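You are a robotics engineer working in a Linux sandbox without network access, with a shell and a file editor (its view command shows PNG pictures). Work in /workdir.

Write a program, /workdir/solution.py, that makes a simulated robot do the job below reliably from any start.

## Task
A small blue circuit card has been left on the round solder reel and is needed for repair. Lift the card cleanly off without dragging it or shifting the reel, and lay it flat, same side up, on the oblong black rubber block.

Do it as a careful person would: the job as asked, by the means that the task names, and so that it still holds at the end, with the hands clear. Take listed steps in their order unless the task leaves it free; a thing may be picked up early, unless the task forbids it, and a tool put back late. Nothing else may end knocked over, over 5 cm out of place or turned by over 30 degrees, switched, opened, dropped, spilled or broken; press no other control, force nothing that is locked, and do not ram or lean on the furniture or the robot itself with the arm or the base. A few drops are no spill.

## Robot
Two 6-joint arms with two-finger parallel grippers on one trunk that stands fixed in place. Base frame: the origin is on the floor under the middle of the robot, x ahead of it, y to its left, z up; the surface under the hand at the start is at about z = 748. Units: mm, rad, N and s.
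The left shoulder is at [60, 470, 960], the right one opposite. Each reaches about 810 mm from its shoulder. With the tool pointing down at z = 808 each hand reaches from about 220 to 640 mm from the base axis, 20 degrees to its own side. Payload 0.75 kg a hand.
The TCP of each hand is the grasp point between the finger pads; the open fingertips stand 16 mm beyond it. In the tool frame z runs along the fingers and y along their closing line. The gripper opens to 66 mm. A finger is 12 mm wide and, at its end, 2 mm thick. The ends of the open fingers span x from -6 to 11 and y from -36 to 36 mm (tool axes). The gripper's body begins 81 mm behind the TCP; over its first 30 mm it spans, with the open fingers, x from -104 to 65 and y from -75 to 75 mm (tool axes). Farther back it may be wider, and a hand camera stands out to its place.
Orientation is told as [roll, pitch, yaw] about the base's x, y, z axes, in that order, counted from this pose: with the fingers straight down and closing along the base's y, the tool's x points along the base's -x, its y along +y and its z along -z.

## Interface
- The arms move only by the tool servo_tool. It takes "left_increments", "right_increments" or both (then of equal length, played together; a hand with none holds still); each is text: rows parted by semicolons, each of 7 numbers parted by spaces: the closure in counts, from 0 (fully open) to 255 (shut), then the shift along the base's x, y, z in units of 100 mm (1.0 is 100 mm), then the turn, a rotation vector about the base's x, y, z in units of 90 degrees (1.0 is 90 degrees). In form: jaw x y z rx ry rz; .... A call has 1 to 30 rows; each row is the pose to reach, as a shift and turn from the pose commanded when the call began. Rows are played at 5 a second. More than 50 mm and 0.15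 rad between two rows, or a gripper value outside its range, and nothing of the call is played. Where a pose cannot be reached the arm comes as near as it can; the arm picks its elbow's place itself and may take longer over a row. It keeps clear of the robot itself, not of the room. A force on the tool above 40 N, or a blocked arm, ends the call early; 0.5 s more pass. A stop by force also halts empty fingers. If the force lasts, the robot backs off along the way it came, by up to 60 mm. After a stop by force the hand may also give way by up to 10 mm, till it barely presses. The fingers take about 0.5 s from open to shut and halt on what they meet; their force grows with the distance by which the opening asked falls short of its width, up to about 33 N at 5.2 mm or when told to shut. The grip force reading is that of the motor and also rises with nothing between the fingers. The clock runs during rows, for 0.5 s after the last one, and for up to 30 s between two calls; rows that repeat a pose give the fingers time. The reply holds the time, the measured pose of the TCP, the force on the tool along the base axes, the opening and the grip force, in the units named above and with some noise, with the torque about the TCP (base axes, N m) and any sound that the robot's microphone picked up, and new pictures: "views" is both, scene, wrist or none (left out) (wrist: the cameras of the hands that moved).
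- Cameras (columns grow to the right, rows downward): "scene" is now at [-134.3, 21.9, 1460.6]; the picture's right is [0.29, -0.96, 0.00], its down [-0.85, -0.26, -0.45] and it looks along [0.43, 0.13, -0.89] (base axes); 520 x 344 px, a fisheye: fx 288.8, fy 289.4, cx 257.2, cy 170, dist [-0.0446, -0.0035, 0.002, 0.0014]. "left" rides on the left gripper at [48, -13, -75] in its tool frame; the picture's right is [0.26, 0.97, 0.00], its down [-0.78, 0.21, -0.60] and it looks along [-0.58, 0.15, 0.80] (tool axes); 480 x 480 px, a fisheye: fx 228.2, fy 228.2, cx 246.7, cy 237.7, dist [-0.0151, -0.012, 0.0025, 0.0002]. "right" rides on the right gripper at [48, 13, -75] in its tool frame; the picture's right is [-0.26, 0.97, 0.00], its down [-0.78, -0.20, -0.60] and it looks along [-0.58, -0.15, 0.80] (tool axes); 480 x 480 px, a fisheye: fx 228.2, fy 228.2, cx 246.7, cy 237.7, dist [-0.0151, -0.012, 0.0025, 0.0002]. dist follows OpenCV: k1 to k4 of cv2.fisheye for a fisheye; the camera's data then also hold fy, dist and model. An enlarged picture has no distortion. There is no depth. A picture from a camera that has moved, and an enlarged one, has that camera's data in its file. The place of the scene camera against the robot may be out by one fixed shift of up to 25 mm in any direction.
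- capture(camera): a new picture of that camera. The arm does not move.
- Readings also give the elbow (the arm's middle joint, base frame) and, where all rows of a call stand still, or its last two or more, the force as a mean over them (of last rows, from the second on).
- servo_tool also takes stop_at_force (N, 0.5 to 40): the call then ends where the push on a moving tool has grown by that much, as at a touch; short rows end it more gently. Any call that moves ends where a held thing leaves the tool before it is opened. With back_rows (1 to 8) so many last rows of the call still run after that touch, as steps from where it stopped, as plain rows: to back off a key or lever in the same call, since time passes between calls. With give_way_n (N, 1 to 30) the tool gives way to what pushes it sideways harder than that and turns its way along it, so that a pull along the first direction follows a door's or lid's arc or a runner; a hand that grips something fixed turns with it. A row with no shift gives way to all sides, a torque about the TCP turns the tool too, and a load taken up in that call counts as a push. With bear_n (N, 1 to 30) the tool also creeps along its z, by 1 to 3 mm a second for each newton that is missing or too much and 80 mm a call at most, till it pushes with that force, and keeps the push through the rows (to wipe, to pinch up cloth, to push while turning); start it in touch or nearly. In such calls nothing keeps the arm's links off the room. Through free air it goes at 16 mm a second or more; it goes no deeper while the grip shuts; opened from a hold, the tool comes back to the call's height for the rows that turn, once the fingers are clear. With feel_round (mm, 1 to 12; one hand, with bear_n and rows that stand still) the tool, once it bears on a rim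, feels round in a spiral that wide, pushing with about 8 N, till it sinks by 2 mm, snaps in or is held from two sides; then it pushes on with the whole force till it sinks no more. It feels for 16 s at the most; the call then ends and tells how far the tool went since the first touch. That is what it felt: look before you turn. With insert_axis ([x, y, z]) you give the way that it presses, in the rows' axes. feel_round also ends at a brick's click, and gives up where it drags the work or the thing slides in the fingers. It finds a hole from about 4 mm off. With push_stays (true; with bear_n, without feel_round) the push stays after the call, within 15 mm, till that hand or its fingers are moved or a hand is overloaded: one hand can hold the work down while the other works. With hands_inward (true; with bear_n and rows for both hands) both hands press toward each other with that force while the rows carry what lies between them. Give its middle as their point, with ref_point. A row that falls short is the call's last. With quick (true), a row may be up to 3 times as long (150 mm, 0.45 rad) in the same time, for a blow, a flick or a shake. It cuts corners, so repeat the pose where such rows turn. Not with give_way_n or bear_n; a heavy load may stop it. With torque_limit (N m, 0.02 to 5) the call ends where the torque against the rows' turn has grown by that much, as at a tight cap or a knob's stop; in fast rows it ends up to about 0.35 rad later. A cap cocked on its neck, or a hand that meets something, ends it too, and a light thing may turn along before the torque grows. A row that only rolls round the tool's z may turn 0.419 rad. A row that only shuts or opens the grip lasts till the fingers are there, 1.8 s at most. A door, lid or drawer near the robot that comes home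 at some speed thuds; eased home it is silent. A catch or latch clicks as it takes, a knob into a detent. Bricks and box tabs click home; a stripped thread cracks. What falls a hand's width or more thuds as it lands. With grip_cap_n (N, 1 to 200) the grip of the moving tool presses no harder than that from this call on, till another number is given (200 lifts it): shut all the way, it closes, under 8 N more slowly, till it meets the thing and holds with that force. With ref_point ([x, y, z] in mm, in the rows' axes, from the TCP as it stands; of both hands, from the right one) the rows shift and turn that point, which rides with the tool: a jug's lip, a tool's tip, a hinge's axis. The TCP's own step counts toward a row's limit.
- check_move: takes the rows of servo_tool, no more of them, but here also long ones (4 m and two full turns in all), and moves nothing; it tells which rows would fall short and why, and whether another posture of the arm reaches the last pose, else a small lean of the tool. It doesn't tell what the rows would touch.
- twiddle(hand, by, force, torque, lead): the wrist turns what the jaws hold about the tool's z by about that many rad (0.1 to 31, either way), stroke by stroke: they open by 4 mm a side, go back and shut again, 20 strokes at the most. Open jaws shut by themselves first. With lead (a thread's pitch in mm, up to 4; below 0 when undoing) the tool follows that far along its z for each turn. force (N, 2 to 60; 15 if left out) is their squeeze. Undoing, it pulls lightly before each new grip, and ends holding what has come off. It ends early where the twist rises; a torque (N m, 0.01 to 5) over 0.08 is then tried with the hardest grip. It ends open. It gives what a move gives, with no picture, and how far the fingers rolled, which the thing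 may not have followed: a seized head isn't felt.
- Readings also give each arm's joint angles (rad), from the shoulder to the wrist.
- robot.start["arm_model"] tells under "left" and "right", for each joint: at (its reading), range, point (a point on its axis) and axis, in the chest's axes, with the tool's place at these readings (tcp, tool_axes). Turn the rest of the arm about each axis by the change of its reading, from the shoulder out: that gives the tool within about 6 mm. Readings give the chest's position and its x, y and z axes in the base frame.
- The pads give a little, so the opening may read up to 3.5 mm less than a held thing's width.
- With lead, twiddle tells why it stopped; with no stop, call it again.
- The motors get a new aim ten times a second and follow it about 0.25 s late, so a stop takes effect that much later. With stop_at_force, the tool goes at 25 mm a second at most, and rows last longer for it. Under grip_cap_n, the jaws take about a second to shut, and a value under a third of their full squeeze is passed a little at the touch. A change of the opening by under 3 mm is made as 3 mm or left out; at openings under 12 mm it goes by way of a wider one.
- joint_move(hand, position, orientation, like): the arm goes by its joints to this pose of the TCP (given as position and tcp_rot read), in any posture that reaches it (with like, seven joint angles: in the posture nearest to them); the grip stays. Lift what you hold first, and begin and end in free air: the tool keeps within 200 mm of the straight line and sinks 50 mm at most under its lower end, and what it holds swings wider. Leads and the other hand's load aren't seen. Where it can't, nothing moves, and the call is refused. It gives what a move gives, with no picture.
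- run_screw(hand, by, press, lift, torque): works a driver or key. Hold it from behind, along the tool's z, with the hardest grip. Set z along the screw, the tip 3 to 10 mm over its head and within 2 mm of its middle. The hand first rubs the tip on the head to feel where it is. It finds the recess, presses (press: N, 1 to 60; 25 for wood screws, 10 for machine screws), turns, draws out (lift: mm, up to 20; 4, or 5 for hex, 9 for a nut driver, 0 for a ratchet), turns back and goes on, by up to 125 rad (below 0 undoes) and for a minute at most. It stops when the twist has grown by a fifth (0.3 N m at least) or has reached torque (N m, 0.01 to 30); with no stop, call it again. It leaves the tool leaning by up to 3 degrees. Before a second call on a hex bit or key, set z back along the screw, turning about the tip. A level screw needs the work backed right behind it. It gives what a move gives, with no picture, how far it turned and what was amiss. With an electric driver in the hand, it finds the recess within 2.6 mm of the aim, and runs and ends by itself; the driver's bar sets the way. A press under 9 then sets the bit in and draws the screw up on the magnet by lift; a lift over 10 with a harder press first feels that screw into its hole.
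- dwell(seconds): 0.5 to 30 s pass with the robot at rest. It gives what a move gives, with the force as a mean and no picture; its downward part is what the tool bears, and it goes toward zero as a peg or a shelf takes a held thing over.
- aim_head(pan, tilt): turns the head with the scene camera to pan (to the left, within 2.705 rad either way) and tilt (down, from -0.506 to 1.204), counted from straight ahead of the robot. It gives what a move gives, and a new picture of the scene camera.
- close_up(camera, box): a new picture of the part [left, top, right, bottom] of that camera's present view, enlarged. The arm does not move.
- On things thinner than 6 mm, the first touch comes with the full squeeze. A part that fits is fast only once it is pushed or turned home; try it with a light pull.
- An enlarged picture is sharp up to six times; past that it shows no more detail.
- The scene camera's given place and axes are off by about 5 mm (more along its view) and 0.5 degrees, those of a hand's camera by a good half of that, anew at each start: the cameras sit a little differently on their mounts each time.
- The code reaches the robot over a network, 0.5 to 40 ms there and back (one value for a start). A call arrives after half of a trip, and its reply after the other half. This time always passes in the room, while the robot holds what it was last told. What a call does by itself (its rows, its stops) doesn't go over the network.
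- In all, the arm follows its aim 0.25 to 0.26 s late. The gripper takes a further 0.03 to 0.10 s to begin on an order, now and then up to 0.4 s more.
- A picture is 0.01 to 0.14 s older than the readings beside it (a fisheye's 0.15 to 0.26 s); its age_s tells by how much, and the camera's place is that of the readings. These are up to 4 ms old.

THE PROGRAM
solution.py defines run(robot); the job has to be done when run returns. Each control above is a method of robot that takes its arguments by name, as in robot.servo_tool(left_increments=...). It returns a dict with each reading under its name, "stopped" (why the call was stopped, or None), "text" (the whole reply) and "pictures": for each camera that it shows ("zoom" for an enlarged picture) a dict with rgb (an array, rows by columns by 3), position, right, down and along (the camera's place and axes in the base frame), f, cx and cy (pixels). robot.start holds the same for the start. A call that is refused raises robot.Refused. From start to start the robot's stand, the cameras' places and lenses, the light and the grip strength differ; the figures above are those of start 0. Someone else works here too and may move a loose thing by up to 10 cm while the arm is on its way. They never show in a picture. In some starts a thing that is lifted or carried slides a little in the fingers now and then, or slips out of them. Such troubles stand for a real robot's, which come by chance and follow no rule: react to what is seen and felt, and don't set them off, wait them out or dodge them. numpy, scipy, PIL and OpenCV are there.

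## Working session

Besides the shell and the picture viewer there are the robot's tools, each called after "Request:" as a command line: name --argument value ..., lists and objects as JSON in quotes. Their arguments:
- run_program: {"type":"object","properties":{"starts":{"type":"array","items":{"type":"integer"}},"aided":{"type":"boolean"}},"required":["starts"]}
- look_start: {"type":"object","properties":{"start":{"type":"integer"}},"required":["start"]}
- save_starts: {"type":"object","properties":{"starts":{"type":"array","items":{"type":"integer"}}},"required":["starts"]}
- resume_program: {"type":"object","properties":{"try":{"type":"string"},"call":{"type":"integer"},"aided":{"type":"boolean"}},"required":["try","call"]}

Start 0 reads:
t: 0.0
left_position: [308.8, 174.7, 1056.9]
left_tcp_rot: [0.01, 0.005, -0.002]
left_force: [0.2, -0.5, 0.8]
left_torque: [0.03, 0.01, -0.02]
left_opening: 66.0
left_grasp_force: 0.1
left_joint angles: [0.871, 0.098, 0.0, 1.461, -0.002, 1.595, 0.869]
left_elbow: [116.8, 402.0, 1253.0]
right_position: [334.6, -115.4, 1042.2]
right_tcp_rot: [-0.011, 0.009, 0.0]
right_force: [-0.2, -0.1, 0.9]
right_torque: [0.02, -0.04, 0.0]
right_opening: 66.0
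right_grasp_force: 0.1
right_joint angles: [0.911, 0.323, 0.0, 1.192, 0.0, 1.639, 0.909]
right_elbow: [153.1, -349.9, 1226.0]
chest position: [-0.0, 0.1, 960.0]
chest axes: [[1.0, -0.0002, 0.0], [0.0002, 1.0, 0.0], [0.0, 0.0, 1.0]]
head pan, tilt: [0.293, 1.101]
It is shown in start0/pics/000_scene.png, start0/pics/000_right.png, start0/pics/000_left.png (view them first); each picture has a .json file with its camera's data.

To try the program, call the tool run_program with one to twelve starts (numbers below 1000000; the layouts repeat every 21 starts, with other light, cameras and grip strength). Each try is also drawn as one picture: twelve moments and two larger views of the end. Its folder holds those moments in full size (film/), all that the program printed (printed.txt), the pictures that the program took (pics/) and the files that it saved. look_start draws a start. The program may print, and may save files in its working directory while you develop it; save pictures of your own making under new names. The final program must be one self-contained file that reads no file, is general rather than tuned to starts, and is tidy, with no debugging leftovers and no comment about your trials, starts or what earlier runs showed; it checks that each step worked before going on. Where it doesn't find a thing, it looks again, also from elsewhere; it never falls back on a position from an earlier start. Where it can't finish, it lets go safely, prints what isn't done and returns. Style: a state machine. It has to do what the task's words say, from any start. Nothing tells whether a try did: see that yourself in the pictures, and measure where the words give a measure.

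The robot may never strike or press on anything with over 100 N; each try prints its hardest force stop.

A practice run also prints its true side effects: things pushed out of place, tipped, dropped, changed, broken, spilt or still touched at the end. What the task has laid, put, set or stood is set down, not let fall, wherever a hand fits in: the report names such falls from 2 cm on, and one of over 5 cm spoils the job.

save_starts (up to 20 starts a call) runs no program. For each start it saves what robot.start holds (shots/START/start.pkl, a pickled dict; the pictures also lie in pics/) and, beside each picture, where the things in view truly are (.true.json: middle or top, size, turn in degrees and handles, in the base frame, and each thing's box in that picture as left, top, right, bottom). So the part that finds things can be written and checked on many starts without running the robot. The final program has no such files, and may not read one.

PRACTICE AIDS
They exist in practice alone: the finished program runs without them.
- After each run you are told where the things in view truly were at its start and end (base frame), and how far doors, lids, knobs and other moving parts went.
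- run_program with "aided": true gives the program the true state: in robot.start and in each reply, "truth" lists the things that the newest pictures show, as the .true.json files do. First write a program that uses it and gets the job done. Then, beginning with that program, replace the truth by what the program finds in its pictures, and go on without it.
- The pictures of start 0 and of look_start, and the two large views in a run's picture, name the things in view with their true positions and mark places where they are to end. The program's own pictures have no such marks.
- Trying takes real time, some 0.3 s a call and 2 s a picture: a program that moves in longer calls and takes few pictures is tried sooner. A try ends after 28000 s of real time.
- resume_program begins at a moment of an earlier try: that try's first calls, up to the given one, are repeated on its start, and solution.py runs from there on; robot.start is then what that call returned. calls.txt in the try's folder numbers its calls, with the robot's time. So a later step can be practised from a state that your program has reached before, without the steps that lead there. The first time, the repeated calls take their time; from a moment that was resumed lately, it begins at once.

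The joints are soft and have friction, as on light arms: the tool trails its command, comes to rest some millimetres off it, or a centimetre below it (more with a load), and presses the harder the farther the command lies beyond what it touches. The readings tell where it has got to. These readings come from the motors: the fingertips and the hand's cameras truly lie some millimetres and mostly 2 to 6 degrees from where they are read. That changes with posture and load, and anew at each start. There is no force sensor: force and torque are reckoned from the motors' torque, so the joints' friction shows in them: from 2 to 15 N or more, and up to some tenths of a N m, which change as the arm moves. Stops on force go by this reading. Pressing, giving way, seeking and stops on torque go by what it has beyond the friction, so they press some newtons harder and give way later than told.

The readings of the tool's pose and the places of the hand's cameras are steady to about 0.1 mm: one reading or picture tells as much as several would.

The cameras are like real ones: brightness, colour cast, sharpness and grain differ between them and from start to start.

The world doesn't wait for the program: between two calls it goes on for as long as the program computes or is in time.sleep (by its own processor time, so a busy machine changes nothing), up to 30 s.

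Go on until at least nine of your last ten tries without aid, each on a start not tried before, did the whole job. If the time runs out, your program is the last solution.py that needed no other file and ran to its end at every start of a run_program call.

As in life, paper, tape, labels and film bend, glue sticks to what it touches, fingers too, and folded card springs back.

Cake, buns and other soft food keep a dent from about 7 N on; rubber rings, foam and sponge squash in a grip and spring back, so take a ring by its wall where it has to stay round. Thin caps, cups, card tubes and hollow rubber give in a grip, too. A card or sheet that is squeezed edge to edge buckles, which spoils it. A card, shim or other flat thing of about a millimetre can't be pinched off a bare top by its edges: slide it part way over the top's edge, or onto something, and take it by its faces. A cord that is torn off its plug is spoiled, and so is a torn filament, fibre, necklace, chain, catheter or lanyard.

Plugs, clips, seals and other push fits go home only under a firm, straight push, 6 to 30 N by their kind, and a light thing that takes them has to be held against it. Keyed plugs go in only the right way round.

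```bash
cd /workdir && ls -laR . | head -50 && cat start0/pics/*.json && nproc && free -g && python3 -c "import cv2, numpy, scipy; print(cv2.__version__, numpy.__version__, scipy.__version__)"
```

```text
.:
total 16
drwxr-xr-x  4 agent agent 4096 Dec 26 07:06 .
drwxr-xr-x 22 root  root  4096 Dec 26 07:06 ..
drwxr-xr-x  2 agent agent 4096 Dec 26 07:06 pics
drwxr-xr-x  3 agent agent 4096 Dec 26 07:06 start0

./pics:
total 8
drwxr-xr-x 2 agent agent 4096 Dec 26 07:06 .
drwxr-xr-x 4 agent agent 4096 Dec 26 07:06 ..

./start0:
total 12
drwxr-xr-x 3 agent agent 4096 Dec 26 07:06 .
drwxr-xr-x 4 agent agent 4096 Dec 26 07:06 ..
drwxr-xr-x 2 agent agent 4096 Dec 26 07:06 pics

./start0/pics:
total 904
drwxr-xr-x 2 agent agent   4096 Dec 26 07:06 .
drwxr-xr-x 3 agent agent   4096 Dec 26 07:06 ..
-rw-r--r-- 1 agent agent    270 Jan  1  1970 000_left.json
-rw-r--r-- 1 agent agent 303073 Jan  1  1970 000_left.png
-rw-r--r-- 1 agent agent    275 Jan  1  1970 000_right.json
-rw-r--r-- 1 agent agent 315589 Jan  1  1970 000_right.png
-rw-r--r-- 1 agent agent    272 Jan  1  1970 000_scene.json
-rw-r--r-- 1 agent agent 281644 Jan  1  1970 000_scene.png
{"position": [262.0, 160.9, 1130.7], "right": [-0.2553, 0.9668, 0.0104], "down": [0.7789, 0.1993, 0.5946], "along": [0.5729, 0.16, -0.8039], "f": 228.2, "cx": 246.7, "cy": 237.7, "fy": 228.2, "dist": [-0.0151, -0.012, 0.0025, 0.0002], "model": "fisheye", "age_s": 0.243}{"position": [287.3, -101.7, 1116.5], "right": [0.2552, 0.9668, -0.0127], "down": [0.7806, -0.1983, 0.5928], "along": [0.5706, -0.1612, -0.8053], "f": 228.2, "cx": 246.7, "cy": 237.7, "fy": 228.2, "dist": [-0.0151, -0.012, 0.0025, 0.0002], "model": "fisheye", "age_s": 0.224}{"position": [-134.3, 21.9, 1460.6], "right": [0.2887, -0.9574, 0.0], "down": [-0.8539, -0.2575, -0.4523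], "along": [0.4331, 0.1306, -0.8919], "f": 288.8, "cx": 257.2, "cy": 170.0, "fy": 289.4, "dist": [-0.0446, -0.0035, 0.002, 0.0014], "model": "fisheye", "age_s": 0.187}2
               total        used        free      shared  buff/cache   available
Mem:               3           0           3           0           0           3
Swap:              0           0           0
4.12.0 2.3.5 1.16.1
```

View /workdir/start0/pics/000_scene.png

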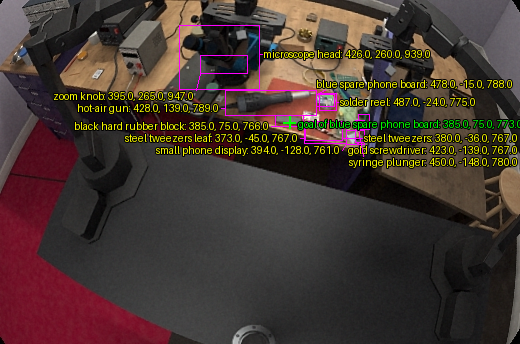

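View /workdir/start0/pics/000_right.png

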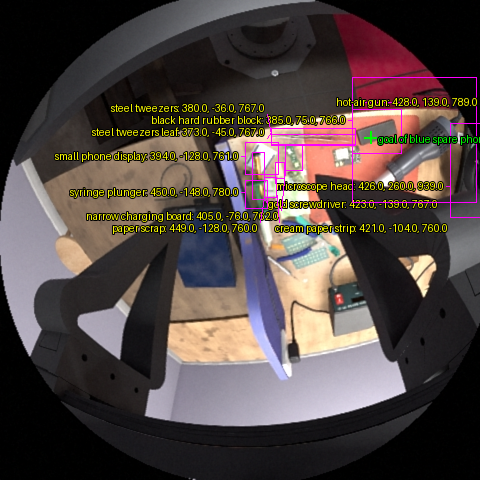

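View /workdir/start0/pics/000_left.png

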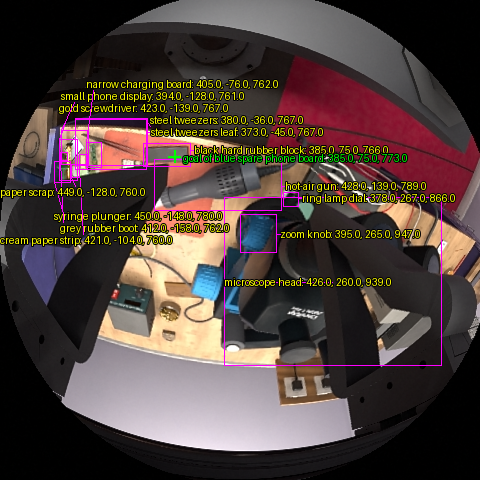

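Request:
save_starts --starts '[0,1,2,3,4,5,6,7,8,9,10,11,12,13,14,15,16,17,18,19]'

```text
shots/0: start.pkl, pics/000_scene.true.json, pics/000_right.true.json, pics/000_left.true.json
shots/1: start.pkl, pics/000_scene.true.json, pics/000_right.true.json, pics/000_left.true.json
shots/2: start.pkl, pics/000_scene.true.json, pics/000_right.true.json, pics/000_left.true.json
shots/3: start.pkl, pics/000_scene.true.json, pics/000_right.true.json, pics/000_left.true.json
shots/4: start.pkl, pics/000_scene.true.json, pics/000_right.true.json, pics/000_left.true.json
shots/5: start.pkl, pics/000_scene.true.json, pics/000_right.true.json, pics/000_left.true.json
shots/6: start.pkl, pics/000_scene.true.json, pics/000_right.true.json, pics/000_left.true.json
shots/7: start.pkl, pics/000_scene.true.json, pics/000_right.true.json, pics/000_left.true.json
shots/8: start.pkl, pics/000_scene.true.json, pics/000_right.true.json, pics/000_left.true.json
shots/9: start.pkl, pics/000_scene.true.json, pics/000_right.true.json, pics/000_left.true.json
shots/10: start.pkl, pics/000_scene.true.json, pics/000_right.true.json, pics/000_left.true.json
shots/11: start.pkl, pics/000_scene.true.json, pics/000_right.true.json, pics/000_left.true.json
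shots/12: start.pkl, pics/000_scene.true.json, pics/000_right.true.json, pics/000_left.true.json
shots/13: start.pkl, pics/000_scene.true.json, pics/000_right.true.json, pics/000_left.true.json
shots/14: start.pkl, pics/000_scene.true.json, pics/000_right.true.json, pics/000_left.true.json
shots/15: start.pkl, pics/000_scene.true.json, pics/000_right.true.json, pics/000_left.true.json
shots/16: start.pkl, pics/000_scene.true.json, pics/000_right.true.json, pics/000_left.true.json
shots/17: start.pkl, pics/000_scene.true.json, pics/000_right.true.json, pics/000_left.true.json
shots/18: start.pkl, pics/000_scene.true.json, pics/000_right.true.json, pics/000_left.true.json
shots/19: start.pkl, pics/000_scene.true.json, pics/000_right.true.json, pics/000_left.true.json
```

Request:
save_starts --starts '[20,21,22,23,24,25,26,27,28,29,30,31,32,33,34,35,36,37,38,39]'

```text
shots/20: start.pkl, pics/000_scene.true.json, pics/000_right.true.json, pics/000_left.true.json
shots/21: start.pkl, pics/000_scene.true.json, pics/000_right.true.json, pics/000_left.true.json
shots/22: start.pkl, pics/000_scene.true.json, pics/000_right.true.json, pics/000_left.true.json
shots/23: start.pkl, pics/000_scene.true.json, pics/000_right.true.json, pics/000_left.true.json
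shots/24: start.pkl, pics/000_scene.true.json, pics/000_right.true.json, pics/000_left.true.json
shots/25: start.pkl, pics/000_scene.true.json, pics/000_right.true.json, pics/000_left.true.json
shots/26: start.pkl, pics/000_scene.true.json, pics/000_right.true.json, pics/000_left.true.json
shots/27: start.pkl, pics/000_scene.true.json, pics/000_right.true.json, pics/000_left.true.json
shots/28: start.pkl, pics/000_scene.true.json, pics/000_right.true.json, pics/000_left.true.json
shots/29: start.pkl, pics/000_scene.true.json, pics/000_right.true.json, pics/000_left.true.json
shots/30: start.pkl, pics/000_scene.true.json, pics/000_right.true.json, pics/000_left.true.json
shots/31: start.pkl, pics/000_scene.true.json, pics/000_right.true.json, pics/000_left.true.json
shots/32: start.pkl, pics/000_scene.true.json, pics/000_right.true.json, pics/000_left.true.json
shots/33: start.pkl, pics/000_scene.true.json, pics/000_right.true.json, pics/000_left.true.json
shots/34: start.pkl, pics/000_scene.true.json, pics/000_right.true.json, pics/000_left.true.json
shots/35: start.pkl, pics/000_scene.true.json, pics/000_right.true.json, pics/000_left.true.json
shots/36: start.pkl, pics/000_scene.true.json, pics/000_right.true.json, pics/000_left.true.json
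shots/37: start.pkl, pics/000_scene.true.json, pics/000_right.true.json, pics/000_left.true.json
shots/38: start.pkl, pics/000_scene.true.json, pics/000_right.true.json, pics/000_left.true.json
shots/39: start.pkl, pics/000_scene.true.json, pics/000_right.true.json, pics/000_left.true.json
```

```bash
cd /workdir && ls -la shots/0 shots/0/pics && cat shots/0/pics/000_scene.true.json && python3 -c "
import pickle
s=pickle.load(open('shots/0/start.pkl','rb'))
for k,v in s.items():
    if k=='pictures':
        for c,p in v.items(): print(c,{kk:(vv if kk!='rgb' else vv.shape) for kk,vv in p.items()})
    else: print(k,':',repr(v))
"
```

```text
shots/0:
total 1892
drwxr-xr-x  3 agent agent    4096 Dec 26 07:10 .
drwxr-xr-x 42 agent agent    4096 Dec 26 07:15 ..
drwxr-xr-x  2 agent agent    4096 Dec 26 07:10 pics
-rw-r--r--  1 agent agent 1924015 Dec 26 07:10 start.pkl

shots/0/pics:
total 912
drwxr-xr-x 2 agent agent   4096 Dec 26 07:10 .
drwxr-xr-x 3 agent agent   4096 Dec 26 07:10 ..
-rw-r--r-- 1 agent agent    270 Jan  1  1970 000_left.json
-rw-r--r-- 1 agent agent 298013 Jan  1  1970 000_left.png
-rw-r--r-- 1 agent agent   3345 Jan  1  1970 000_left.true.json
-rw-r--r-- 1 agent agent    275 Jan  1  1970 000_right.json
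-rw-r--r-- 1 agent agent 313708 Jan  1  1970 000_right.png
-rw-r--r-- 1 agent agent   3272 Jan  1  1970 000_right.true.json
-rw-r--r-- 1 agent agent    272 Jan  1  1970 000_scene.json
-rw-r--r-- 1 agent agent 283533 Jan  1  1970 000_scene.png
-rw-r--r-- 1 agent agent   3266 Jan  1  1970 000_scene.true.json
{"time_s": 0.0, "things": [{"name": "blue spare phone board", "centre": [478.0, -15.0, 788.0], "size": [49.0, 32.0, 3.0], "yaw": -92.0, "tilt": 0, "foot_top_z": [787.0, 790.0], "box": [316, 94, 334, 106]}, {"name": "black hard rubber block", "centre": [385.0, 75.0, 766.0], "size": [78.0, 28.0, 8.0], "yaw": -80.0, "tilt": 0, "foot_top_z": [762.0, 770.0], "box": [275, 115, 303, 126]}, {"name": "solder reel", "centre": [487.0, -24.0, 775.0], "size": [45.0, 45.0, 24.0], "yaw": -90.0, "tilt": 0, "foot_top_z": [763.0, 787.0], "box": [319, 93, 336, 110]}, {"name": "zoom knob", "centre": [395.0, 265.0, 947.0], "handles": [[388.0, 216.0, 947.0]], "moves": "turns", "axis": [-0.14, -0.99, 0.0], "pivot": [395.0, 265.0, 947.0], "now": 60.0, "shut_open": [0.0, 240.0], "box": [200, 55, 247, 73]}, {"name": "microscope head", "centre": [426.0, 260.0, 939.0], "moves": "slides", "axis": [0.0, 0.0, 1.0], "now": -0.5, "shut_open": [-20.0, 30.0], "box": [179, 25, 259, 89]}, {"name": "ring lamp dial", "centre": [378.0, 267.0, 866.0], "handles": [[375.0, 268.0, 866.0]], "moves": "turns", "axis": [0.99, -0.14, 0.0], "pivot": [383.0, 266.0, 866.0], "now": 0.0, "shut_open": [0.0, 180.0]}, {"name": "gold screwdriver", "centre": [423.0, -139.0, 767.0], "size": [86.0, 14.0, 14.0], "yaw": -9.0, "tilt": 6, "foot_top_z": [756.0, 777.0], "box": [355, 120, 364, 142]}, {"name": "small phone display", "centre": [394.0, -128.0, 761.0], "size": [35.0, 44.0, 2.0], "yaw": -136.0, "tilt": 0, "foot_top_z": [760.0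, 763.0], "box": [346, 130, 364, 144]}, {"name": "syringe plunger", "centre": [450.0, -148.0, 780.0], "handles": [[424.0, -146.0, 781.0]], "moves": "slides", "axis": [1.0, -0.08, -0.05], "now": 0.0, "shut_open": [0.0, 45.0], "box": [358, 114, 369, 129]}, {"name": "steel tweezers leaf", "centre": [373.0, -45.0, 767.0], "moves": "turns", "axis": [0.0, 0.0, -1.0], "pivot": [364.0, -98.0, 767.0], "now": -0.0, "shut_open": [0.0, 4.0], "box": [304, 123, 346, 143]}, {"name": "steel tweezers", "centre": [380.0, -36.0, 767.0], "size": [135.0, 5.0, 9.0], "yaw": 77.0, "tilt": 0, "foot_top_z": [762.0, 772.0], "box": [305, 121, 342, 140]}, {"name": "hot-air gun", "centre": [428.0, 139.0, 789.0], "size": [275.0, 56.0, 56.0], "yaw": -61.0, "tilt": 19, "foot_top_z": [753.0, 825.0], "handles": [[436.0, 125.0, 789.0]], "box": [225, 90, 316, 115]}, {"name": "narrow charging board", "centre": [405.0, -76.0, 762.0], "size": [44.0, 13.0, 4.0], "yaw": -171.0, "tilt": 0, "foot_top_z": [760.0, 764.0]}, {"name": "grey rubber boot", "centre": [412.0, -158.0, 762.0], "size": [12.0, 8.0, 4.0], "yaw": -115.0, "tilt": 0, "foot_top_z": [760.0, 764.0]}, {"name": "cream paper strip", "centre": [421.0, -104.0, 760.0], "corners": [[434.0, -109.0, 760.0], [434.0, -99.0, 760.0], [408.0, -99.0, 760.0], [408.0, -109.0, 760.0]], "top_z": 760.0, "own_corners": [[408.0, -99.0, 760.0], [408.0, -109.0, 760.0], [434.0, -109.0, 760.0], [434.0, -99.0, 760.0]], "lies_open": 1.0}, {"name": "paper scrap", "centre": [449.0, -128.0, 760.0], "corners": [[467.0, -121.0, 760.0], [433.0, -117.0, 760.0], [431.0, -134.0, 760.0], [465.0, -138.0, 760.0]], "top_z": 761.0, "own_corners": [[433.0, -117.0, 760.0], [431.0, -134.0, 760.0], [465.0, -138.0, 760.0], [467.0, -121.0, 760.0]], "lies_open": 1.0}]}stopped : None
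text : 't: 0.0\nleft_position: [308.8, 174.7, 1056.9]\nleft_tcp_rot: [0.01, 0.005, -0.002]\nleft_force: [0.2, -0.5, 0.8]\nleft_torque: [0.03, 0.01, -0.02]\nleft_opening: 66.0\nleft_grasp_force: 0.1\nleft_joint angles: [0.871, 0.098, 0.0, 1.461, -0.002, 1.595, 0.869]\nleft_elbow: [116.8, 402.0, 1253.0]\nright_position: [334.6, -115.4, 1042.2]\nright_tcp_rot: [-0.011, 0.009, 0.0]\nright_force: [-0.2, -0.1, 0.9]\nright_torque: [0.02, -0.04, 0.0]\nright_opening: 66.0\nright_grasp_force: 0.1\nright_joint angles: [0.911, 0.323, 0.0, 1.192, 0.0, 1.639, 0.909]\nright_elbow: [153.1, -349.9, 1226.0]\nchest position: [-0.0, 0.1, 960.0]\nchest axes: [[1.0, -0.0002, 0.0], [0.0002, 1.0, 0.0], [0.0, 0.0, 1.0]]\nhead pan, tilt: [0.293, 1.101]'
t : 0.0
left_position : [308.8, 174.7, 1056.9]
left_tcp_rot : [0.01, 0.005, -0.002]
left_force : [0.2, -0.5, 0.8]
left_torque : [0.03, 0.01, -0.02]
left_opening : 66.0
left_grasp_force : 0.1
left_joint angles : [0.871, 0.098, 0.0, 1.461, -0.002, 1.595, 0.869]
left_elbow : [116.8, 402.0, 1253.0]
right_position : [334.6, -115.4, 1042.2]
right_tcp_rot : [-0.011, 0.009, 0.0]
right_force : [-0.2, -0.1, 0.9]
right_torque : [0.02, -0.04, 0.0]
right_opening : 66.0
right_grasp_force : 0.1
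right_joint angles : [0.911, 0.323, 0.0, 1.192, 0.0, 1.639, 0.909]
right_elbow : [153.1, -349.9, 1226.0]
chest position : [-0.0, 0.1, 960.0]
chest axes : [[1.0, -0.0002, 0.0], [0.0002, 1.0, 0.0], [0.0, 0.0, 1.0]]
head pan, tilt : [0.293, 1.101]
scene {'position': array([-134.3,   21.9, 1460.6]), 'right': array([ 0.2887, -0.9574,  0.    ]), 'down': array([-0.8539, -0.2575, -0.4523]), 'along': array([ 0.4331,  0.1306, -0.8919]), 'f': 288.8, 'cx': 257.2, 'cy': 170.0, 'fy': 289.4, 'dist': array([-0.0446, -0.0035,  0.002 ,  0.0014]), 'model': 'fisheye', 'age_s': 0.187, 'rgb': (344, 520, 3)}
right {'position': array([ 287.3, -101.7, 1116.5]), 'right': array([ 0.2552,  0.9668, -0.0127]), 'down': array([ 0.7806, -0.1983,  0.5928]), 'along': array([ 0.5706, -0.1612, -0.8053]), 'f': 228.2, 'cx': 246.7, 'cy': 237.7, 'fy': 228.2, 'dist': array([-0.0151, -0.012 ,  0.0025,  0.0002]), 'model': 'fisheye', 'age_s': 0.224, 'rgb': (480, 480, 3)}
left {'position': array([ 262. ,  160.9, 1130.7]), 'right': array([-0.2553,  0.9668,  0.0104]), 'down': array([0.7789, 0.1993, 0.5946]), 'along': array([ 0.5729,  0.16  , -0.8039]), 'f': 228.2, 'cx': 246.7, 'cy': 237.7, 'fy': 228.2, 'dist': array([-0.0151, -0.012 ,  0.0025,  0.0002]), 'model': 'fisheye', 'age_s': 0.243, 'rgb': (480, 480, 3)}
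arm_model : {'left': {'at': [0.87162, 0.09739, 0.0, 1.46067, -0.0014, 1.59523, 0.87005], 'range': [[-3.05433, 3.05433], [-1.81514, 1.22173], [0.0, 0.0], [0.03491, 3.10669], [-3.05433, 3.05433], [-1.8326, 2.19911], [-3.05433, 3.05433]], 'point': [[60.0, 470.0, -48.0], [60.0, 470.0, 0.0], [60.0, 470.0, 0.0], [116.9, 402.3, 292.8], [245.6, 249.2, 295.3], [310.0, 172.7, 296.6], [309.3, 173.7, 191.9]], 'axis': [[0.0, 0.0, -1.0], [0.7654, 0.6435, 0.0], [0.0, 0.0, 0.0], [0.7654, 0.6435, 0.0], [-0.6435, 0.7653, -0.0127], [0.7654, 0.6436, 0.0015], [0.0064, -0.0099, 0.9999]], 'slides': [False, False, False, False, False, False, False], 'tcp': [308.8, 174.7, 96.9], 'tool_axes': [[-1.0, 0.0008, 0.0056], [0.0009, 1.0, 0.0099], [-0.0056, 0.0099, -0.9999]]}, 'right': {'at': [0.91176, 0.32323, 0.0, 1.19276, 0.0007, 1.63974, 0.91019], 'range': [[-3.05433, 3.05433], [-1.81514, 1.22173], [0.0, 0.0], [0.03491, 3.10669], [-3.05433, 3.05433], [-1.8326, 2.19911], [-3.05433, 3.05433]], 'point': [[60.0, -470.0, -48.1], [60.0, -470.0, 0.0], [60.0, -470.0, 0.0], [152.9, -350.0, 265.5], [275.2, -192.1, 276.5], [336.4, -113.2, 281.9], [335.4, -114.3, 177.2]], 'axis': [[0.0, 0.0, 1.0], [-0.7906, 0.6124, 0.0], [0.0, 0.0, 0.0], [-0.7906, 0.6124, 0.0], [0.6115, 0.7894, 0.0547], [-0.7906, 0.6124, 0.0007], [-0.0093, -0.0108, -0.9999]], 'slides': [False, False, False, False, False, False, False], 'tcp': [334.6, -115.4, 82.2], 'tool_axes': [[-1.0, -0.0007, 0.0085], [-0.0008, 0.9999, -0.0108], [-0.0085, -0.0108, -0.9999]]}}
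```

```bash
cd /workdir && cat > tab.py <<'E'
import json,pickle,glob,numpy as np
for i in range(40):
    th={}
    for c in ['scene','left','right']:
        for t in json.load(open(f'shots/{i}/pics/000_{c}.true.json'))['things']:
            th.setdefault(t['name'],t)
    s=pickle.load(open(f'shots/{i}/start.pkl','rb'))
    def f(n):
        t=th.get(n)
        if not t: return None
        return t['centre'],t.get('size'),t.get('yaw'),t.get('tilt')
    names=[n for n in th if 'board' in n and 'blue' in n]
    print(i,'card',f('blue spare phone board'),'reel',f('solder reel'),'block',f('black hard rubber block'))
    print('    gun',f('hot-air gun'),'mic',f('microscope head'),s['left_position'],s['right_position'],s['head pan, tilt'],s['pictures']['scene']['position'])
E
python3 tab.py
```

```text
0 card ([478.0, -15.0, 788.0], [49.0, 32.0, 3.0], -92.0, 0) reel ([487.0, -24.0, 775.0], [45.0, 45.0, 24.0], -90.0, 0) block ([385.0, 75.0, 766.0], [78.0, 28.0, 8.0], -80.0, 0)
    gun ([428.0, 139.0, 789.0], [275.0, 56.0, 56.0], -61.0, 19) mic ([426.0, 260.0, 939.0], None, None, None) [308.8, 174.7, 1056.9] [334.6, -115.4, 1042.2] [0.293, 1.101] [-134.3   21.9 1460.6]
1 card ([429.0, 34.0, 788.0], [49.0, 32.0, 3.0], -92.0, 0) reel ([437.0, 26.0, 775.0], [45.0, 45.0, 24.0], -90.0, 0) block ([335.0, 125.0, 766.0], [78.0, 28.0, 8.0], -80.0, 0)
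    gun ([378.0, 188.0, 789.0], [275.0, 56.0, 56.0], -61.0, 19) mic ([376.0, 310.0, 939.0], None, None, None) [352.6, 223.8, 1041.1] [336.5, -108.2, 1034.4] [0.764, 1.126] [-154.    51.  1458.7]
2 card ([430.0, -16.0, 788.0], [49.0, 32.0, 3.0], -92.0, 0) reel ([437.0, -24.0, 775.0], [45.0, 45.0, 24.0], -90.0, 0) block ([335.0, 75.0, 766.0], [78.0, 28.0, 8.0], -80.0, 0)
    gun None mic ([376.0, 260.0, 939.0], None, None, None) [270.9, 104.5, 1086.5] [280.2, -74.1, 1054.3] [-0.045, 1.201] [-140.8   -3.  1453.6]
3 card ([480.0, -16.0, 788.0], [49.0, 32.0, 3.0], -92.0, 0) reel ([487.0, -24.0, 775.0], [45.0, 45.0, 24.0], -90.0, 0) block ([385.0, 75.0, 766.0], [78.0, 28.0, 8.0], -80.0, 0)
    gun ([428.0, 139.0, 789.0], [275.0, 56.0, 56.0], -61.0, 19) mic ([426.0, 260.0, 939.0], None, None, None) [316.8, 159.4, 1067.1] [272.7, -98.3, 1088.9] [0.541, 0.948] [-130.3   46.1 1473.3]
4 card ([429.0, 34.0, 788.0], [49.0, 32.0, 3.0], -92.0, 0) reel ([437.0, 26.0, 775.0], [45.0, 45.0, 24.0], -90.0, 0) block ([335.0, 125.0, 766.0], [78.0, 28.0, 8.0], -80.0, 0)
    gun None mic ([375.0, 310.0, 939.0], None, None, None) [362.5, 208.4, 1015.0] [348.7, -59.2, 972.6] [-0.059, 1.201] [-140.9   -3.9 1453.6]
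5 card ([430.0, -16.0, 788.0], [49.0, 32.0, 3.0], -92.0, 0) reel ([437.0, -24.0, 775.0], [45.0, 45.0, 24.0], -90.0, 0) block ([335.0, 75.0, 766.0], [78.0, 28.0, 8.0], -80.0, 0)
    gun ([378.0, 139.0, 789.0], [275.0, 56.0, 56.0], -61.0, 19) mic ([376.0, 260.0, 939.0], None, None, None) [354.9, 220.8, 1046.7] [273.1, -96.9, 1075.0] [0.25, 0.649] [-100.8   27.1 1503.2]
6 card ([480.0, -16.0, 788.0], [49.0, 32.0, 3.0], -92.0, 0) reel ([487.0, -24.0, 775.0], [45.0, 45.0, 24.0], -90.0, 0) block ([385.0, 75.0, 766.0], [78.0, 28.0, 8.0], -80.0, 0)
    gun ([428.0, 139.0, 789.0], [275.0, 56.0, 56.0], -61.0, 19) mic ([426.0, 260.0, 939.0], None, None, None) [324.8, 143.0, 1013.5] [269.2, -108.8, 1068.8] [0.052, 1.201] [-140.9    3.5 1453.6]
7 card ([430.0, 34.0, 788.0], [49.0, 32.0, 3.0], -92.0, 0) reel ([437.0, 26.0, 775.0], [45.0, 45.0, 24.0], -90.0, 0) block ([335.0, 125.0, 766.0], [78.0, 28.0, 8.0], -80.0, 0)
    gun None mic ([376.0, 310.0, 939.0], None, None, None) [381.7, 315.8, 1083.6] [287.5, -33.9, 1037.9] [0.075, 0.96] [-118.8    6.7 1472.2]
8 card ([430.0, -16.0, 788.0], [49.0, 32.0, 3.0], -92.0, 0) reel ([437.0, -24.0, 775.0], [45.0, 45.0, 24.0], -90.0, 0) block ([335.0, 75.0, 766.0], [78.0, 28.0, 8.0], -80.0, 0)
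    gun None mic ([376.0, 260.0, 939.0], None, None, None) [322.3, 146.2, 1057.6] [331.0, -124.0, 996.5] [-0.173, 1.061] [-128.6  -13.6 1463.7]
9 card ([480.0, -16.0, 788.0], [49.0, 32.0, 3.0], -92.0, 0) reel ([487.0, -24.0, 775.0], [45.0, 45.0, 24.0], -90.0, 0) block ([385.0, 75.0, 766.0], [78.0, 28.0, 8.0], -80.0, 0)
    gun ([428.0, 139.0, 789.0], [275.0, 56.0, 56.0], -61.0, 19) mic ([425.0, 260.0, 939.0], None, None, None) [306.7, 178.3, 1063.2] [321.3, -147.9, 1036.7] [-0.262, 1.169] [-139.9  -17.9 1455.6]
10 card ([430.0, 34.0, 788.0], [49.0, 32.0, 3.0], -92.0, 0) reel ([437.0, 26.0, 775.0], [45.0, 45.0, 24.0], -90.0, 0) block ([335.0, 125.0, 766.0], [78.0, 28.0, 8.0], -80.0, 0)
    gun None mic ([376.0, 310.0, 939.0], None, None, None) [444.4, 343.5, 1035.8] [342.6, -88.4, 1034.7] [0.337, 0.579] [-100.4   37.3 1510.9]
11 card ([429.0, -16.0, 788.0], [49.0, 32.0, 3.0], -92.0, 0) reel ([437.0, -24.0, 775.0], [45.0, 45.0, 24.0], -90.0, 0) block ([335.0, 75.0, 766.0], [78.0, 28.0, 8.0], -80.0, 0)
    gun ([378.0, 139.0, 789.0], [275.0, 56.0, 56.0], -61.0, 19) mic ([375.0, 260.0, 939.0], None, None, None) [386.2, 160.1, 973.8] [329.5, -130.0, 1010.7] [-0.038, 0.625] [ -96.3   -4.1 1505.9]
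12 card ([430.0, 34.0, 788.0], [49.0, 32.0, 3.0], -92.0, 0) reel ([437.0, 26.0, 775.0], [45.0, 45.0, 24.0], -90.0, 0) block ([335.0, 125.0, 766.0], [78.0, 28.0, 8.0], -80.0, 0)
    gun None mic ([375.0, 310.0, 939.0], None, None, None) [381.8, 239.5, 1047.0] [346.7, -73.0, 1005.0] [-0.243, 0.597] [ -98.2  -27.  1509.1]
13 card ([430.0, -16.0, 788.0], [49.0, 32.0, 3.0], -92.0, 0) reel ([437.0, -24.0, 775.0], [45.0, 45.0, 24.0], -90.0, 0) block ([335.0, 75.0, 766.0], [78.0, 28.0, 8.0], -80.0, 0)
    gun None mic ([375.0, 260.0, 939.0], None, None, None) [261.2, 126.4, 1086.6] [327.3, -135.2, 998.8] [-0.616, 0.993] [-137.   -49.6 1469.4]
14 card ([430.0, 34.0, 788.0], [49.0, 32.0, 3.0], -92.0, 0) reel ([437.0, 26.0, 775.0], [45.0, 45.0, 24.0], -90.0, 0) block ([335.0, 125.0, 766.0], [78.0, 28.0, 8.0], -80.0, 0)
    gun None mic ([375.0, 310.0, 939.0], None, None, None) [335.3, 250.5, 1037.9] [342.6, -89.8, 995.2] [0.627, 0.641] [-117.9   64.5 1504.1]
15 card ([430.0, -16.0, 788.0], [49.0, 32.0, 3.0], -92.0, 0) reel ([437.0, -24.0, 775.0], [45.0, 45.0, 24.0], -90.0, 0) block ([335.0, 75.0, 766.0], [78.0, 28.0, 8.0], -80.0, 0)
    gun ([378.0, 139.0, 789.0], [275.0, 56.0, 56.0], -61.0, 19) mic ([376.0, 260.0, 939.0], None, None, None) [307.5, 175.8, 1028.6] [273.3, -98.3, 1059.0] [0.368, 0.548] [-100.5   41.2 1514.5]
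16 card ([430.0, 34.0, 788.0], [49.0, 32.0, 3.0], -92.0, 0) reel ([437.0, 26.0, 775.0], [45.0, 45.0, 24.0], -90.0, 0) block ([335.0, 125.0, 766.0], [78.0, 28.0, 8.0], -80.0, 0)
    gun ([378.0, 189.0, 789.0], [275.0, 56.0, 56.0], -61.0, 19) mic ([376.0, 310.0, 939.0], None, None, None) [365.8, 201.6, 1041.8] [345.4, -77.1, 1037.8] [0.03, 0.984] [-120.6    2.7 1470.1]
17 card ([430.0, -16.0, 788.0], [49.0, 32.0, 3.0], -92.0, 0) reel ([437.0, -24.0, 775.0], [45.0, 45.0, 24.0], -90.0, 0) block ([335.0, 75.0, 766.0], [78.0, 28.0, 8.0], -80.0, 0)
    gun ([378.0, 139.0, 789.0], [275.0, 56.0, 56.0], -61.0, 19) mic ([376.0, 260.0, 939.0], None, None, None) [329.6, 130.0, 1030.6] [267.0, -113.3, 1071.3] [-0.066, 1.038] [-125.6   -5.4 1465.5]
18 card ([430.0, -16.0, 788.0], [49.0, 32.0, 3.0], -92.0, 0) reel ([437.0, -24.0, 775.0], [45.0, 45.0, 24.0], -90.0, 0) block ([335.0, 75.0, 766.0], [78.0, 28.0, 8.0], -80.0, 0)
    gun None mic ([376.0, 260.0, 939.0], None, None, None) [310.7, 171.3, 1083.0] [328.2, -133.1, 996.8] [-0.131, 0.791] [-106.7  -13.2 1488.4]
19 card ([430.0, -16.0, 788.0], [49.0, 32.0, 3.0], -92.0, 0) reel ([437.0, -24.0, 775.0], [45.0, 45.0, 24.0], -90.0, 0) block ([335.0, 75.0, 766.0], [78.0, 28.0, 8.0], -80.0, 0)
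    gun None mic ([376.0, 260.0, 939.0], None, None, None) [267.6, 110.9, 1067.4] [341.8, -91.1, 1014.8] [-0.195, 0.592] [ -96.7  -21.8 1509.7]
20 card ([430.0, -16.0, 788.0], [49.0, 32.0, 3.0], -92.0, 0) reel ([437.0, -24.0, 775.0], [45.0, 45.0, 24.0], -90.0, 0) block ([335.0, 75.0, 766.0], [78.0, 28.0, 8.0], -80.0, 0)
    gun ([378.0, 139.0, 789.0], [275.0, 56.0, 56.0], -61.0, 19) mic ([376.0, 260.0, 939.0], None, None, None) [431.3, 216.1, 994.5] [274.7, -92.4, 1062.6] [-0.288, 0.597] [ -99.5  -31.9 1509.1]
21 card ([480.0, -16.0, 788.0], [49.0, 32.0, 3.0], -92.0, 0) reel ([487.0, -24.0, 775.0], [45.0, 45.0, 24.0], -90.0, 0) block ([385.0, 75.0, 766.0], [78.0, 28.0, 8.0], -80.0, 0)
    gun None mic ([425.0, 260.0, 939.0], None, None, None) [320.4, 152.7, 1060.2] [331.8, -123.4, 1017.4] [-0.084, 0.757] [-104.1   -8.7 1491.6]
22 card ([429.0, 34.0, 788.0], [49.0, 32.0, 3.0], -92.0, 0) reel ([437.0, 26.0, 775.0], [45.0, 45.0, 24.0], -90.0, 0) block ([335.0, 125.0, 766.0], [78.0, 28.0, 8.0], -80.0, 0)
    gun ([378.0, 189.0, 789.0], [275.0, 56.0, 56.0], -61.0, 19) mic ([376.0, 310.0, 939.0], None, None, None) [356.0, 220.4, 1048.2] [351.3, -43.2, 1026.4] [-0.309, 0.581] [ -99.5  -34.3 1510.9]
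23 card ([429.0, -16.0, 788.0], [49.0, 32.0, 3.0], -92.0, 0) reel ([437.0, -24.0, 775.0], [45.0, 45.0, 24.0], -90.0, 0) block ([335.0, 75.0, 766.0], [78.0, 28.0, 8.0], -80.0, 0)
    gun None mic ([376.0, 260.0, 939.0], None, None, None) [268.9, 109.8, 1068.2] [379.9, -174.3, 973.5] [0.33, 0.833] [-114.1   31.8 1484.1]
24 card ([479.0, -16.0, 788.0], [49.0, 32.0, 3.0], -92.0, 0) reel ([487.0, -24.0, 775.0], [45.0, 45.0, 24.0], -90.0, 0) block ([385.0, 75.0, 766.0], [78.0, 28.0, 8.0], -80.0, 0)
    gun None mic ([426.0, 260.0, 939.0], None, None, None) [315.3, 156.7, 1079.2] [341.3, -93.9, 1033.0] [0.452, 0.559] [-104.6   49.7 1513.4]
25 card ([430.0, 34.0, 788.0], [49.0, 32.0, 3.0], -92.0, 0) reel ([437.0, 26.0, 775.0], [45.0, 45.0, 24.0], -90.0, 0) block ([335.0, 125.0, 766.0], [78.0, 28.0, 8.0], -80.0, 0)
    gun None mic ([376.0, 310.0, 939.0], None, None, None) [341.6, 241.4, 1089.1] [340.4, -96.2, 973.1] [-0.389, 1.084] [-135.2  -29.4 1461.9]
26 card ([429.0, -16.0, 788.0], [49.0, 32.0, 3.0], -92.0, 0) reel ([437.0, -24.0, 775.0], [45.0, 45.0, 24.0], -90.0, 0) block ([335.0, 75.0, 766.0], [78.0, 28.0, 8.0], -80.0, 0)
    gun ([378.0, 139.0, 789.0], [275.0, 56.0, 56.0], -61.0, 19) mic ([376.0, 260.0, 939.0], None, None, None) [248.2, 150.1, 1012.0] [269.4, -107.0, 1086.1] [0.459, 0.705] [-111.5   47.1 1497.1]
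27 card ([480.0, -16.0, 788.0], [49.0, 32.0, 3.0], -92.0, 0) reel ([487.0, -24.0, 775.0], [45.0, 45.0, 24.0], -90.0, 0) block ([385.0, 75.0, 766.0], [78.0, 28.0, 8.0], -80.0, 0)
    gun None mic ([425.0, 260.0, 939.0], None, None, None) [314.6, 164.3, 1067.8] [330.2, -127.5, 1021.6] [0.553, 1.08] [-140.7   41.  1462.3]
28 card ([429.0, 34.0, 788.0], [49.0, 32.0, 3.0], -92.0, 0) reel ([437.0, 26.0, 775.0], [45.0, 45.0, 24.0], -90.0, 0) block ([335.0, 125.0, 766.0], [78.0, 28.0, 8.0], -80.0, 0)
    gun None mic ([376.0, 310.0, 939.0], None, None, None) [383.6, 290.5, 1072.8] [340.9, -94.7, 1019.0] [-0.051, 0.565] [ -93.6   -5.6 1512.6]
29 card ([429.0, -16.0, 788.0], [49.0, 32.0, 3.0], -92.0, 0) reel ([437.0, -24.0, 775.0], [45.0, 45.0, 24.0], -90.0, 0) block ([335.0, 75.0, 766.0], [78.0, 28.0, 8.0], -80.0, 0)
    gun ([378.0, 139.0, 789.0], [275.0, 56.0, 56.0], -61.0, 19) mic ([377.0, 259.0, 938.0], None, None, None) [362.2, 206.5, 1053.7] [331.8, -122.6, 1043.4] [0.288, 1.201] [-143.4   18.9 1453.6]
30 card ([480.0, -16.0, 788.0], [49.0, 32.0, 3.0], -92.0, 0) reel ([487.0, -24.0, 775.0], [45.0, 45.0, 24.0], -90.0, 0) block ([385.0, 75.0, 766.0], [78.0, 28.0, 8.0], -80.0, 0)
    gun ([428.0, 139.0, 789.0], [275.0, 56.0, 56.0], -61.0, 19) mic ([426.0, 260.0, 938.0], None, None, None) [327.5, 133.5, 1040.8] [277.0, -83.6, 1066.3] [0.651, 0.623] [-118.7   67.1 1506.1]
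31 card ([429.0, 34.0, 788.0], [49.0, 32.0, 3.0], -92.0, 0) reel ([437.0, 26.0, 775.0], [45.0, 45.0, 24.0], -90.0, 0) block ([335.0, 125.0, 766.0], [78.0, 28.0, 8.0], -80.0, 0)
    gun None mic ([375.0, 310.0, 939.0], None, None, None) [358.7, 215.8, 1050.6] [340.4, -95.6, 973.3] [0.054, 1.194] [-140.3    3.5 1454. ]
32 card ([430.0, -16.0, 788.0], [49.0, 32.0, 3.0], -92.0, 0) reel ([437.0, -24.0, 775.0], [45.0, 45.0, 24.0], -90.0, 0) block ([335.0, 75.0, 766.0], [78.0, 28.0, 8.0], -80.0, 0)
    gun ([378.0, 139.0, 789.0], [275.0, 56.0, 56.0], -61.0, 19) mic ([376.0, 260.0, 939.0], None, None, None) [310.1, 172.2, 1100.1] [275.9, -89.1, 1052.9] [0.613, 1.079] [-143.1   44.9 1462.3]
33 card ([430.0, 34.0, 788.0], [49.0, 32.0, 3.0], -92.0, 0) reel ([437.0, 26.0, 775.0], [45.0, 45.0, 24.0], -90.0, 0) block ([335.0, 125.0, 766.0], [78.0, 28.0, 8.0], -80.0, 0)
    gun None mic ([375.0, 310.0, 939.0], None, None, None) [323.5, 265.4, 1056.5] [345.9, -74.7, 973.5] [0.468, 1.201] [-147.9   29.9 1453.5]
34 card ([430.0, -16.0, 788.0], [49.0, 32.0, 3.0], -92.0, 0) reel ([437.0, -24.0, 775.0], [45.0, 45.0, 24.0], -90.0, 0) block ([335.0, 75.0, 766.0], [78.0, 28.0, 8.0], -80.0, 0)
    gun None mic ([375.0, 260.0, 939.0], None, None, None) [354.4, 222.5, 1065.2] [339.6, -99.6, 1010.5] [-0.339, 0.81] [-112.7  -33.1 1486.5]
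35 card ([429.0, 34.0, 788.0], [49.0, 32.0, 3.0], -92.0, 0) reel ([437.0, 26.0, 775.0], [45.0, 45.0, 24.0], -90.0, 0) block ([335.0, 125.0, 766.0], [78.0, 28.0, 8.0], -80.0, 0)
    gun ([378.0, 189.0, 789.0], [275.0, 56.0, 56.0], -61.0, 19) mic ([376.0, 310.0, 939.0], None, None, None) [284.5, 210.9, 1021.8] [285.1, -52.2, 1044.9] [-0.106, 0.955] [-118.7   -9.4 1472.6]
36 card ([430.0, -16.0, 788.0], [49.0, 32.0, 3.0], -92.0, 0) reel ([437.0, -24.0, 775.0], [45.0, 45.0, 24.0], -90.0, 0) block ([335.0, 75.0, 766.0], [78.0, 28.0, 8.0], -80.0, 0)
    gun None mic ([375.0, 260.0, 939.0], None, None, None) [304.7, 180.4, 1046.8] [339.5, -100.3, 973.6] [0.552, 0.644] [-113.4   57.5 1503.8]
37 card ([430.0, 34.0, 788.0], [49.0, 32.0, 3.0], -92.0, 0) reel ([437.0, 26.0, 775.0], [45.0, 45.0, 24.0], -90.0, 0) block ([335.0, 125.0, 766.0], [78.0, 28.0, 8.0], -80.0, 0)
    gun None mic ([375.0, 310.0, 939.0], None, None, None) [406.4, 317.7, 1066.5] [339.7, -99.3, 994.4] [0.346, 0.759] [-109.9   35.  1491.5]
38 card ([430.0, -16.0, 788.0], [49.0, 32.0, 3.0], -92.0, 0) reel ([437.0, -24.0, 775.0], [45.0, 45.0, 24.0], -90.0, 0) block ([335.0, 75.0, 766.0], [78.0, 28.0, 8.0], -80.0, 0)
    gun ([378.0, 139.0, 789.0], [275.0, 56.0, 56.0], -61.0, 19) mic ([376.0, 260.0, 939.0], None, None, None) [304.1, 182.5, 1050.3] [324.1, -142.5, 1016.0] [-0.557, 0.892] [-127.3  -49.5 1478.5]
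39 card ([429.0, -16.0, 788.0], [49.0, 32.0, 3.0], -92.0, 0) reel ([437.0, -24.0, 775.0], [45.0, 45.0, 24.0], -90.0, 0) block ([335.0, 75.0, 766.0], [78.0, 28.0, 8.0], -80.0, 0)
    gun None mic ([375.0, 260.0, 939.0], None, None, None) [266.3, 115.3, 1083.2] [334.0, -117.0, 1011.2] [0.288, 1.201] [-143.4   18.8 1453.6]
```

```bash
cd /workdir && mkdir -p v && python3 -c "
import cv2,numpy as np
ims=[cv2.imread(f'shots/{i}/pics/000_scene.png') for i in range(12)]
print([im.shape for im in ims])
ims=[cv2.resize(im,(520,344)) for im in ims]
cv2.imwrite('v/m.png',np.vstack([np.hstack(ims[r*3:r*3+3]) for r in range(4)]))
"
```

```text
[(344, 520, 3), (344, 520, 3), (344, 520, 3), (344, 520, 3), (344, 520, 3), (344, 520, 3), (344, 520, 3), (344, 520, 3), (344, 520, 3), (344, 520, 3), (344, 520, 3), (344, 520, 3)]
```

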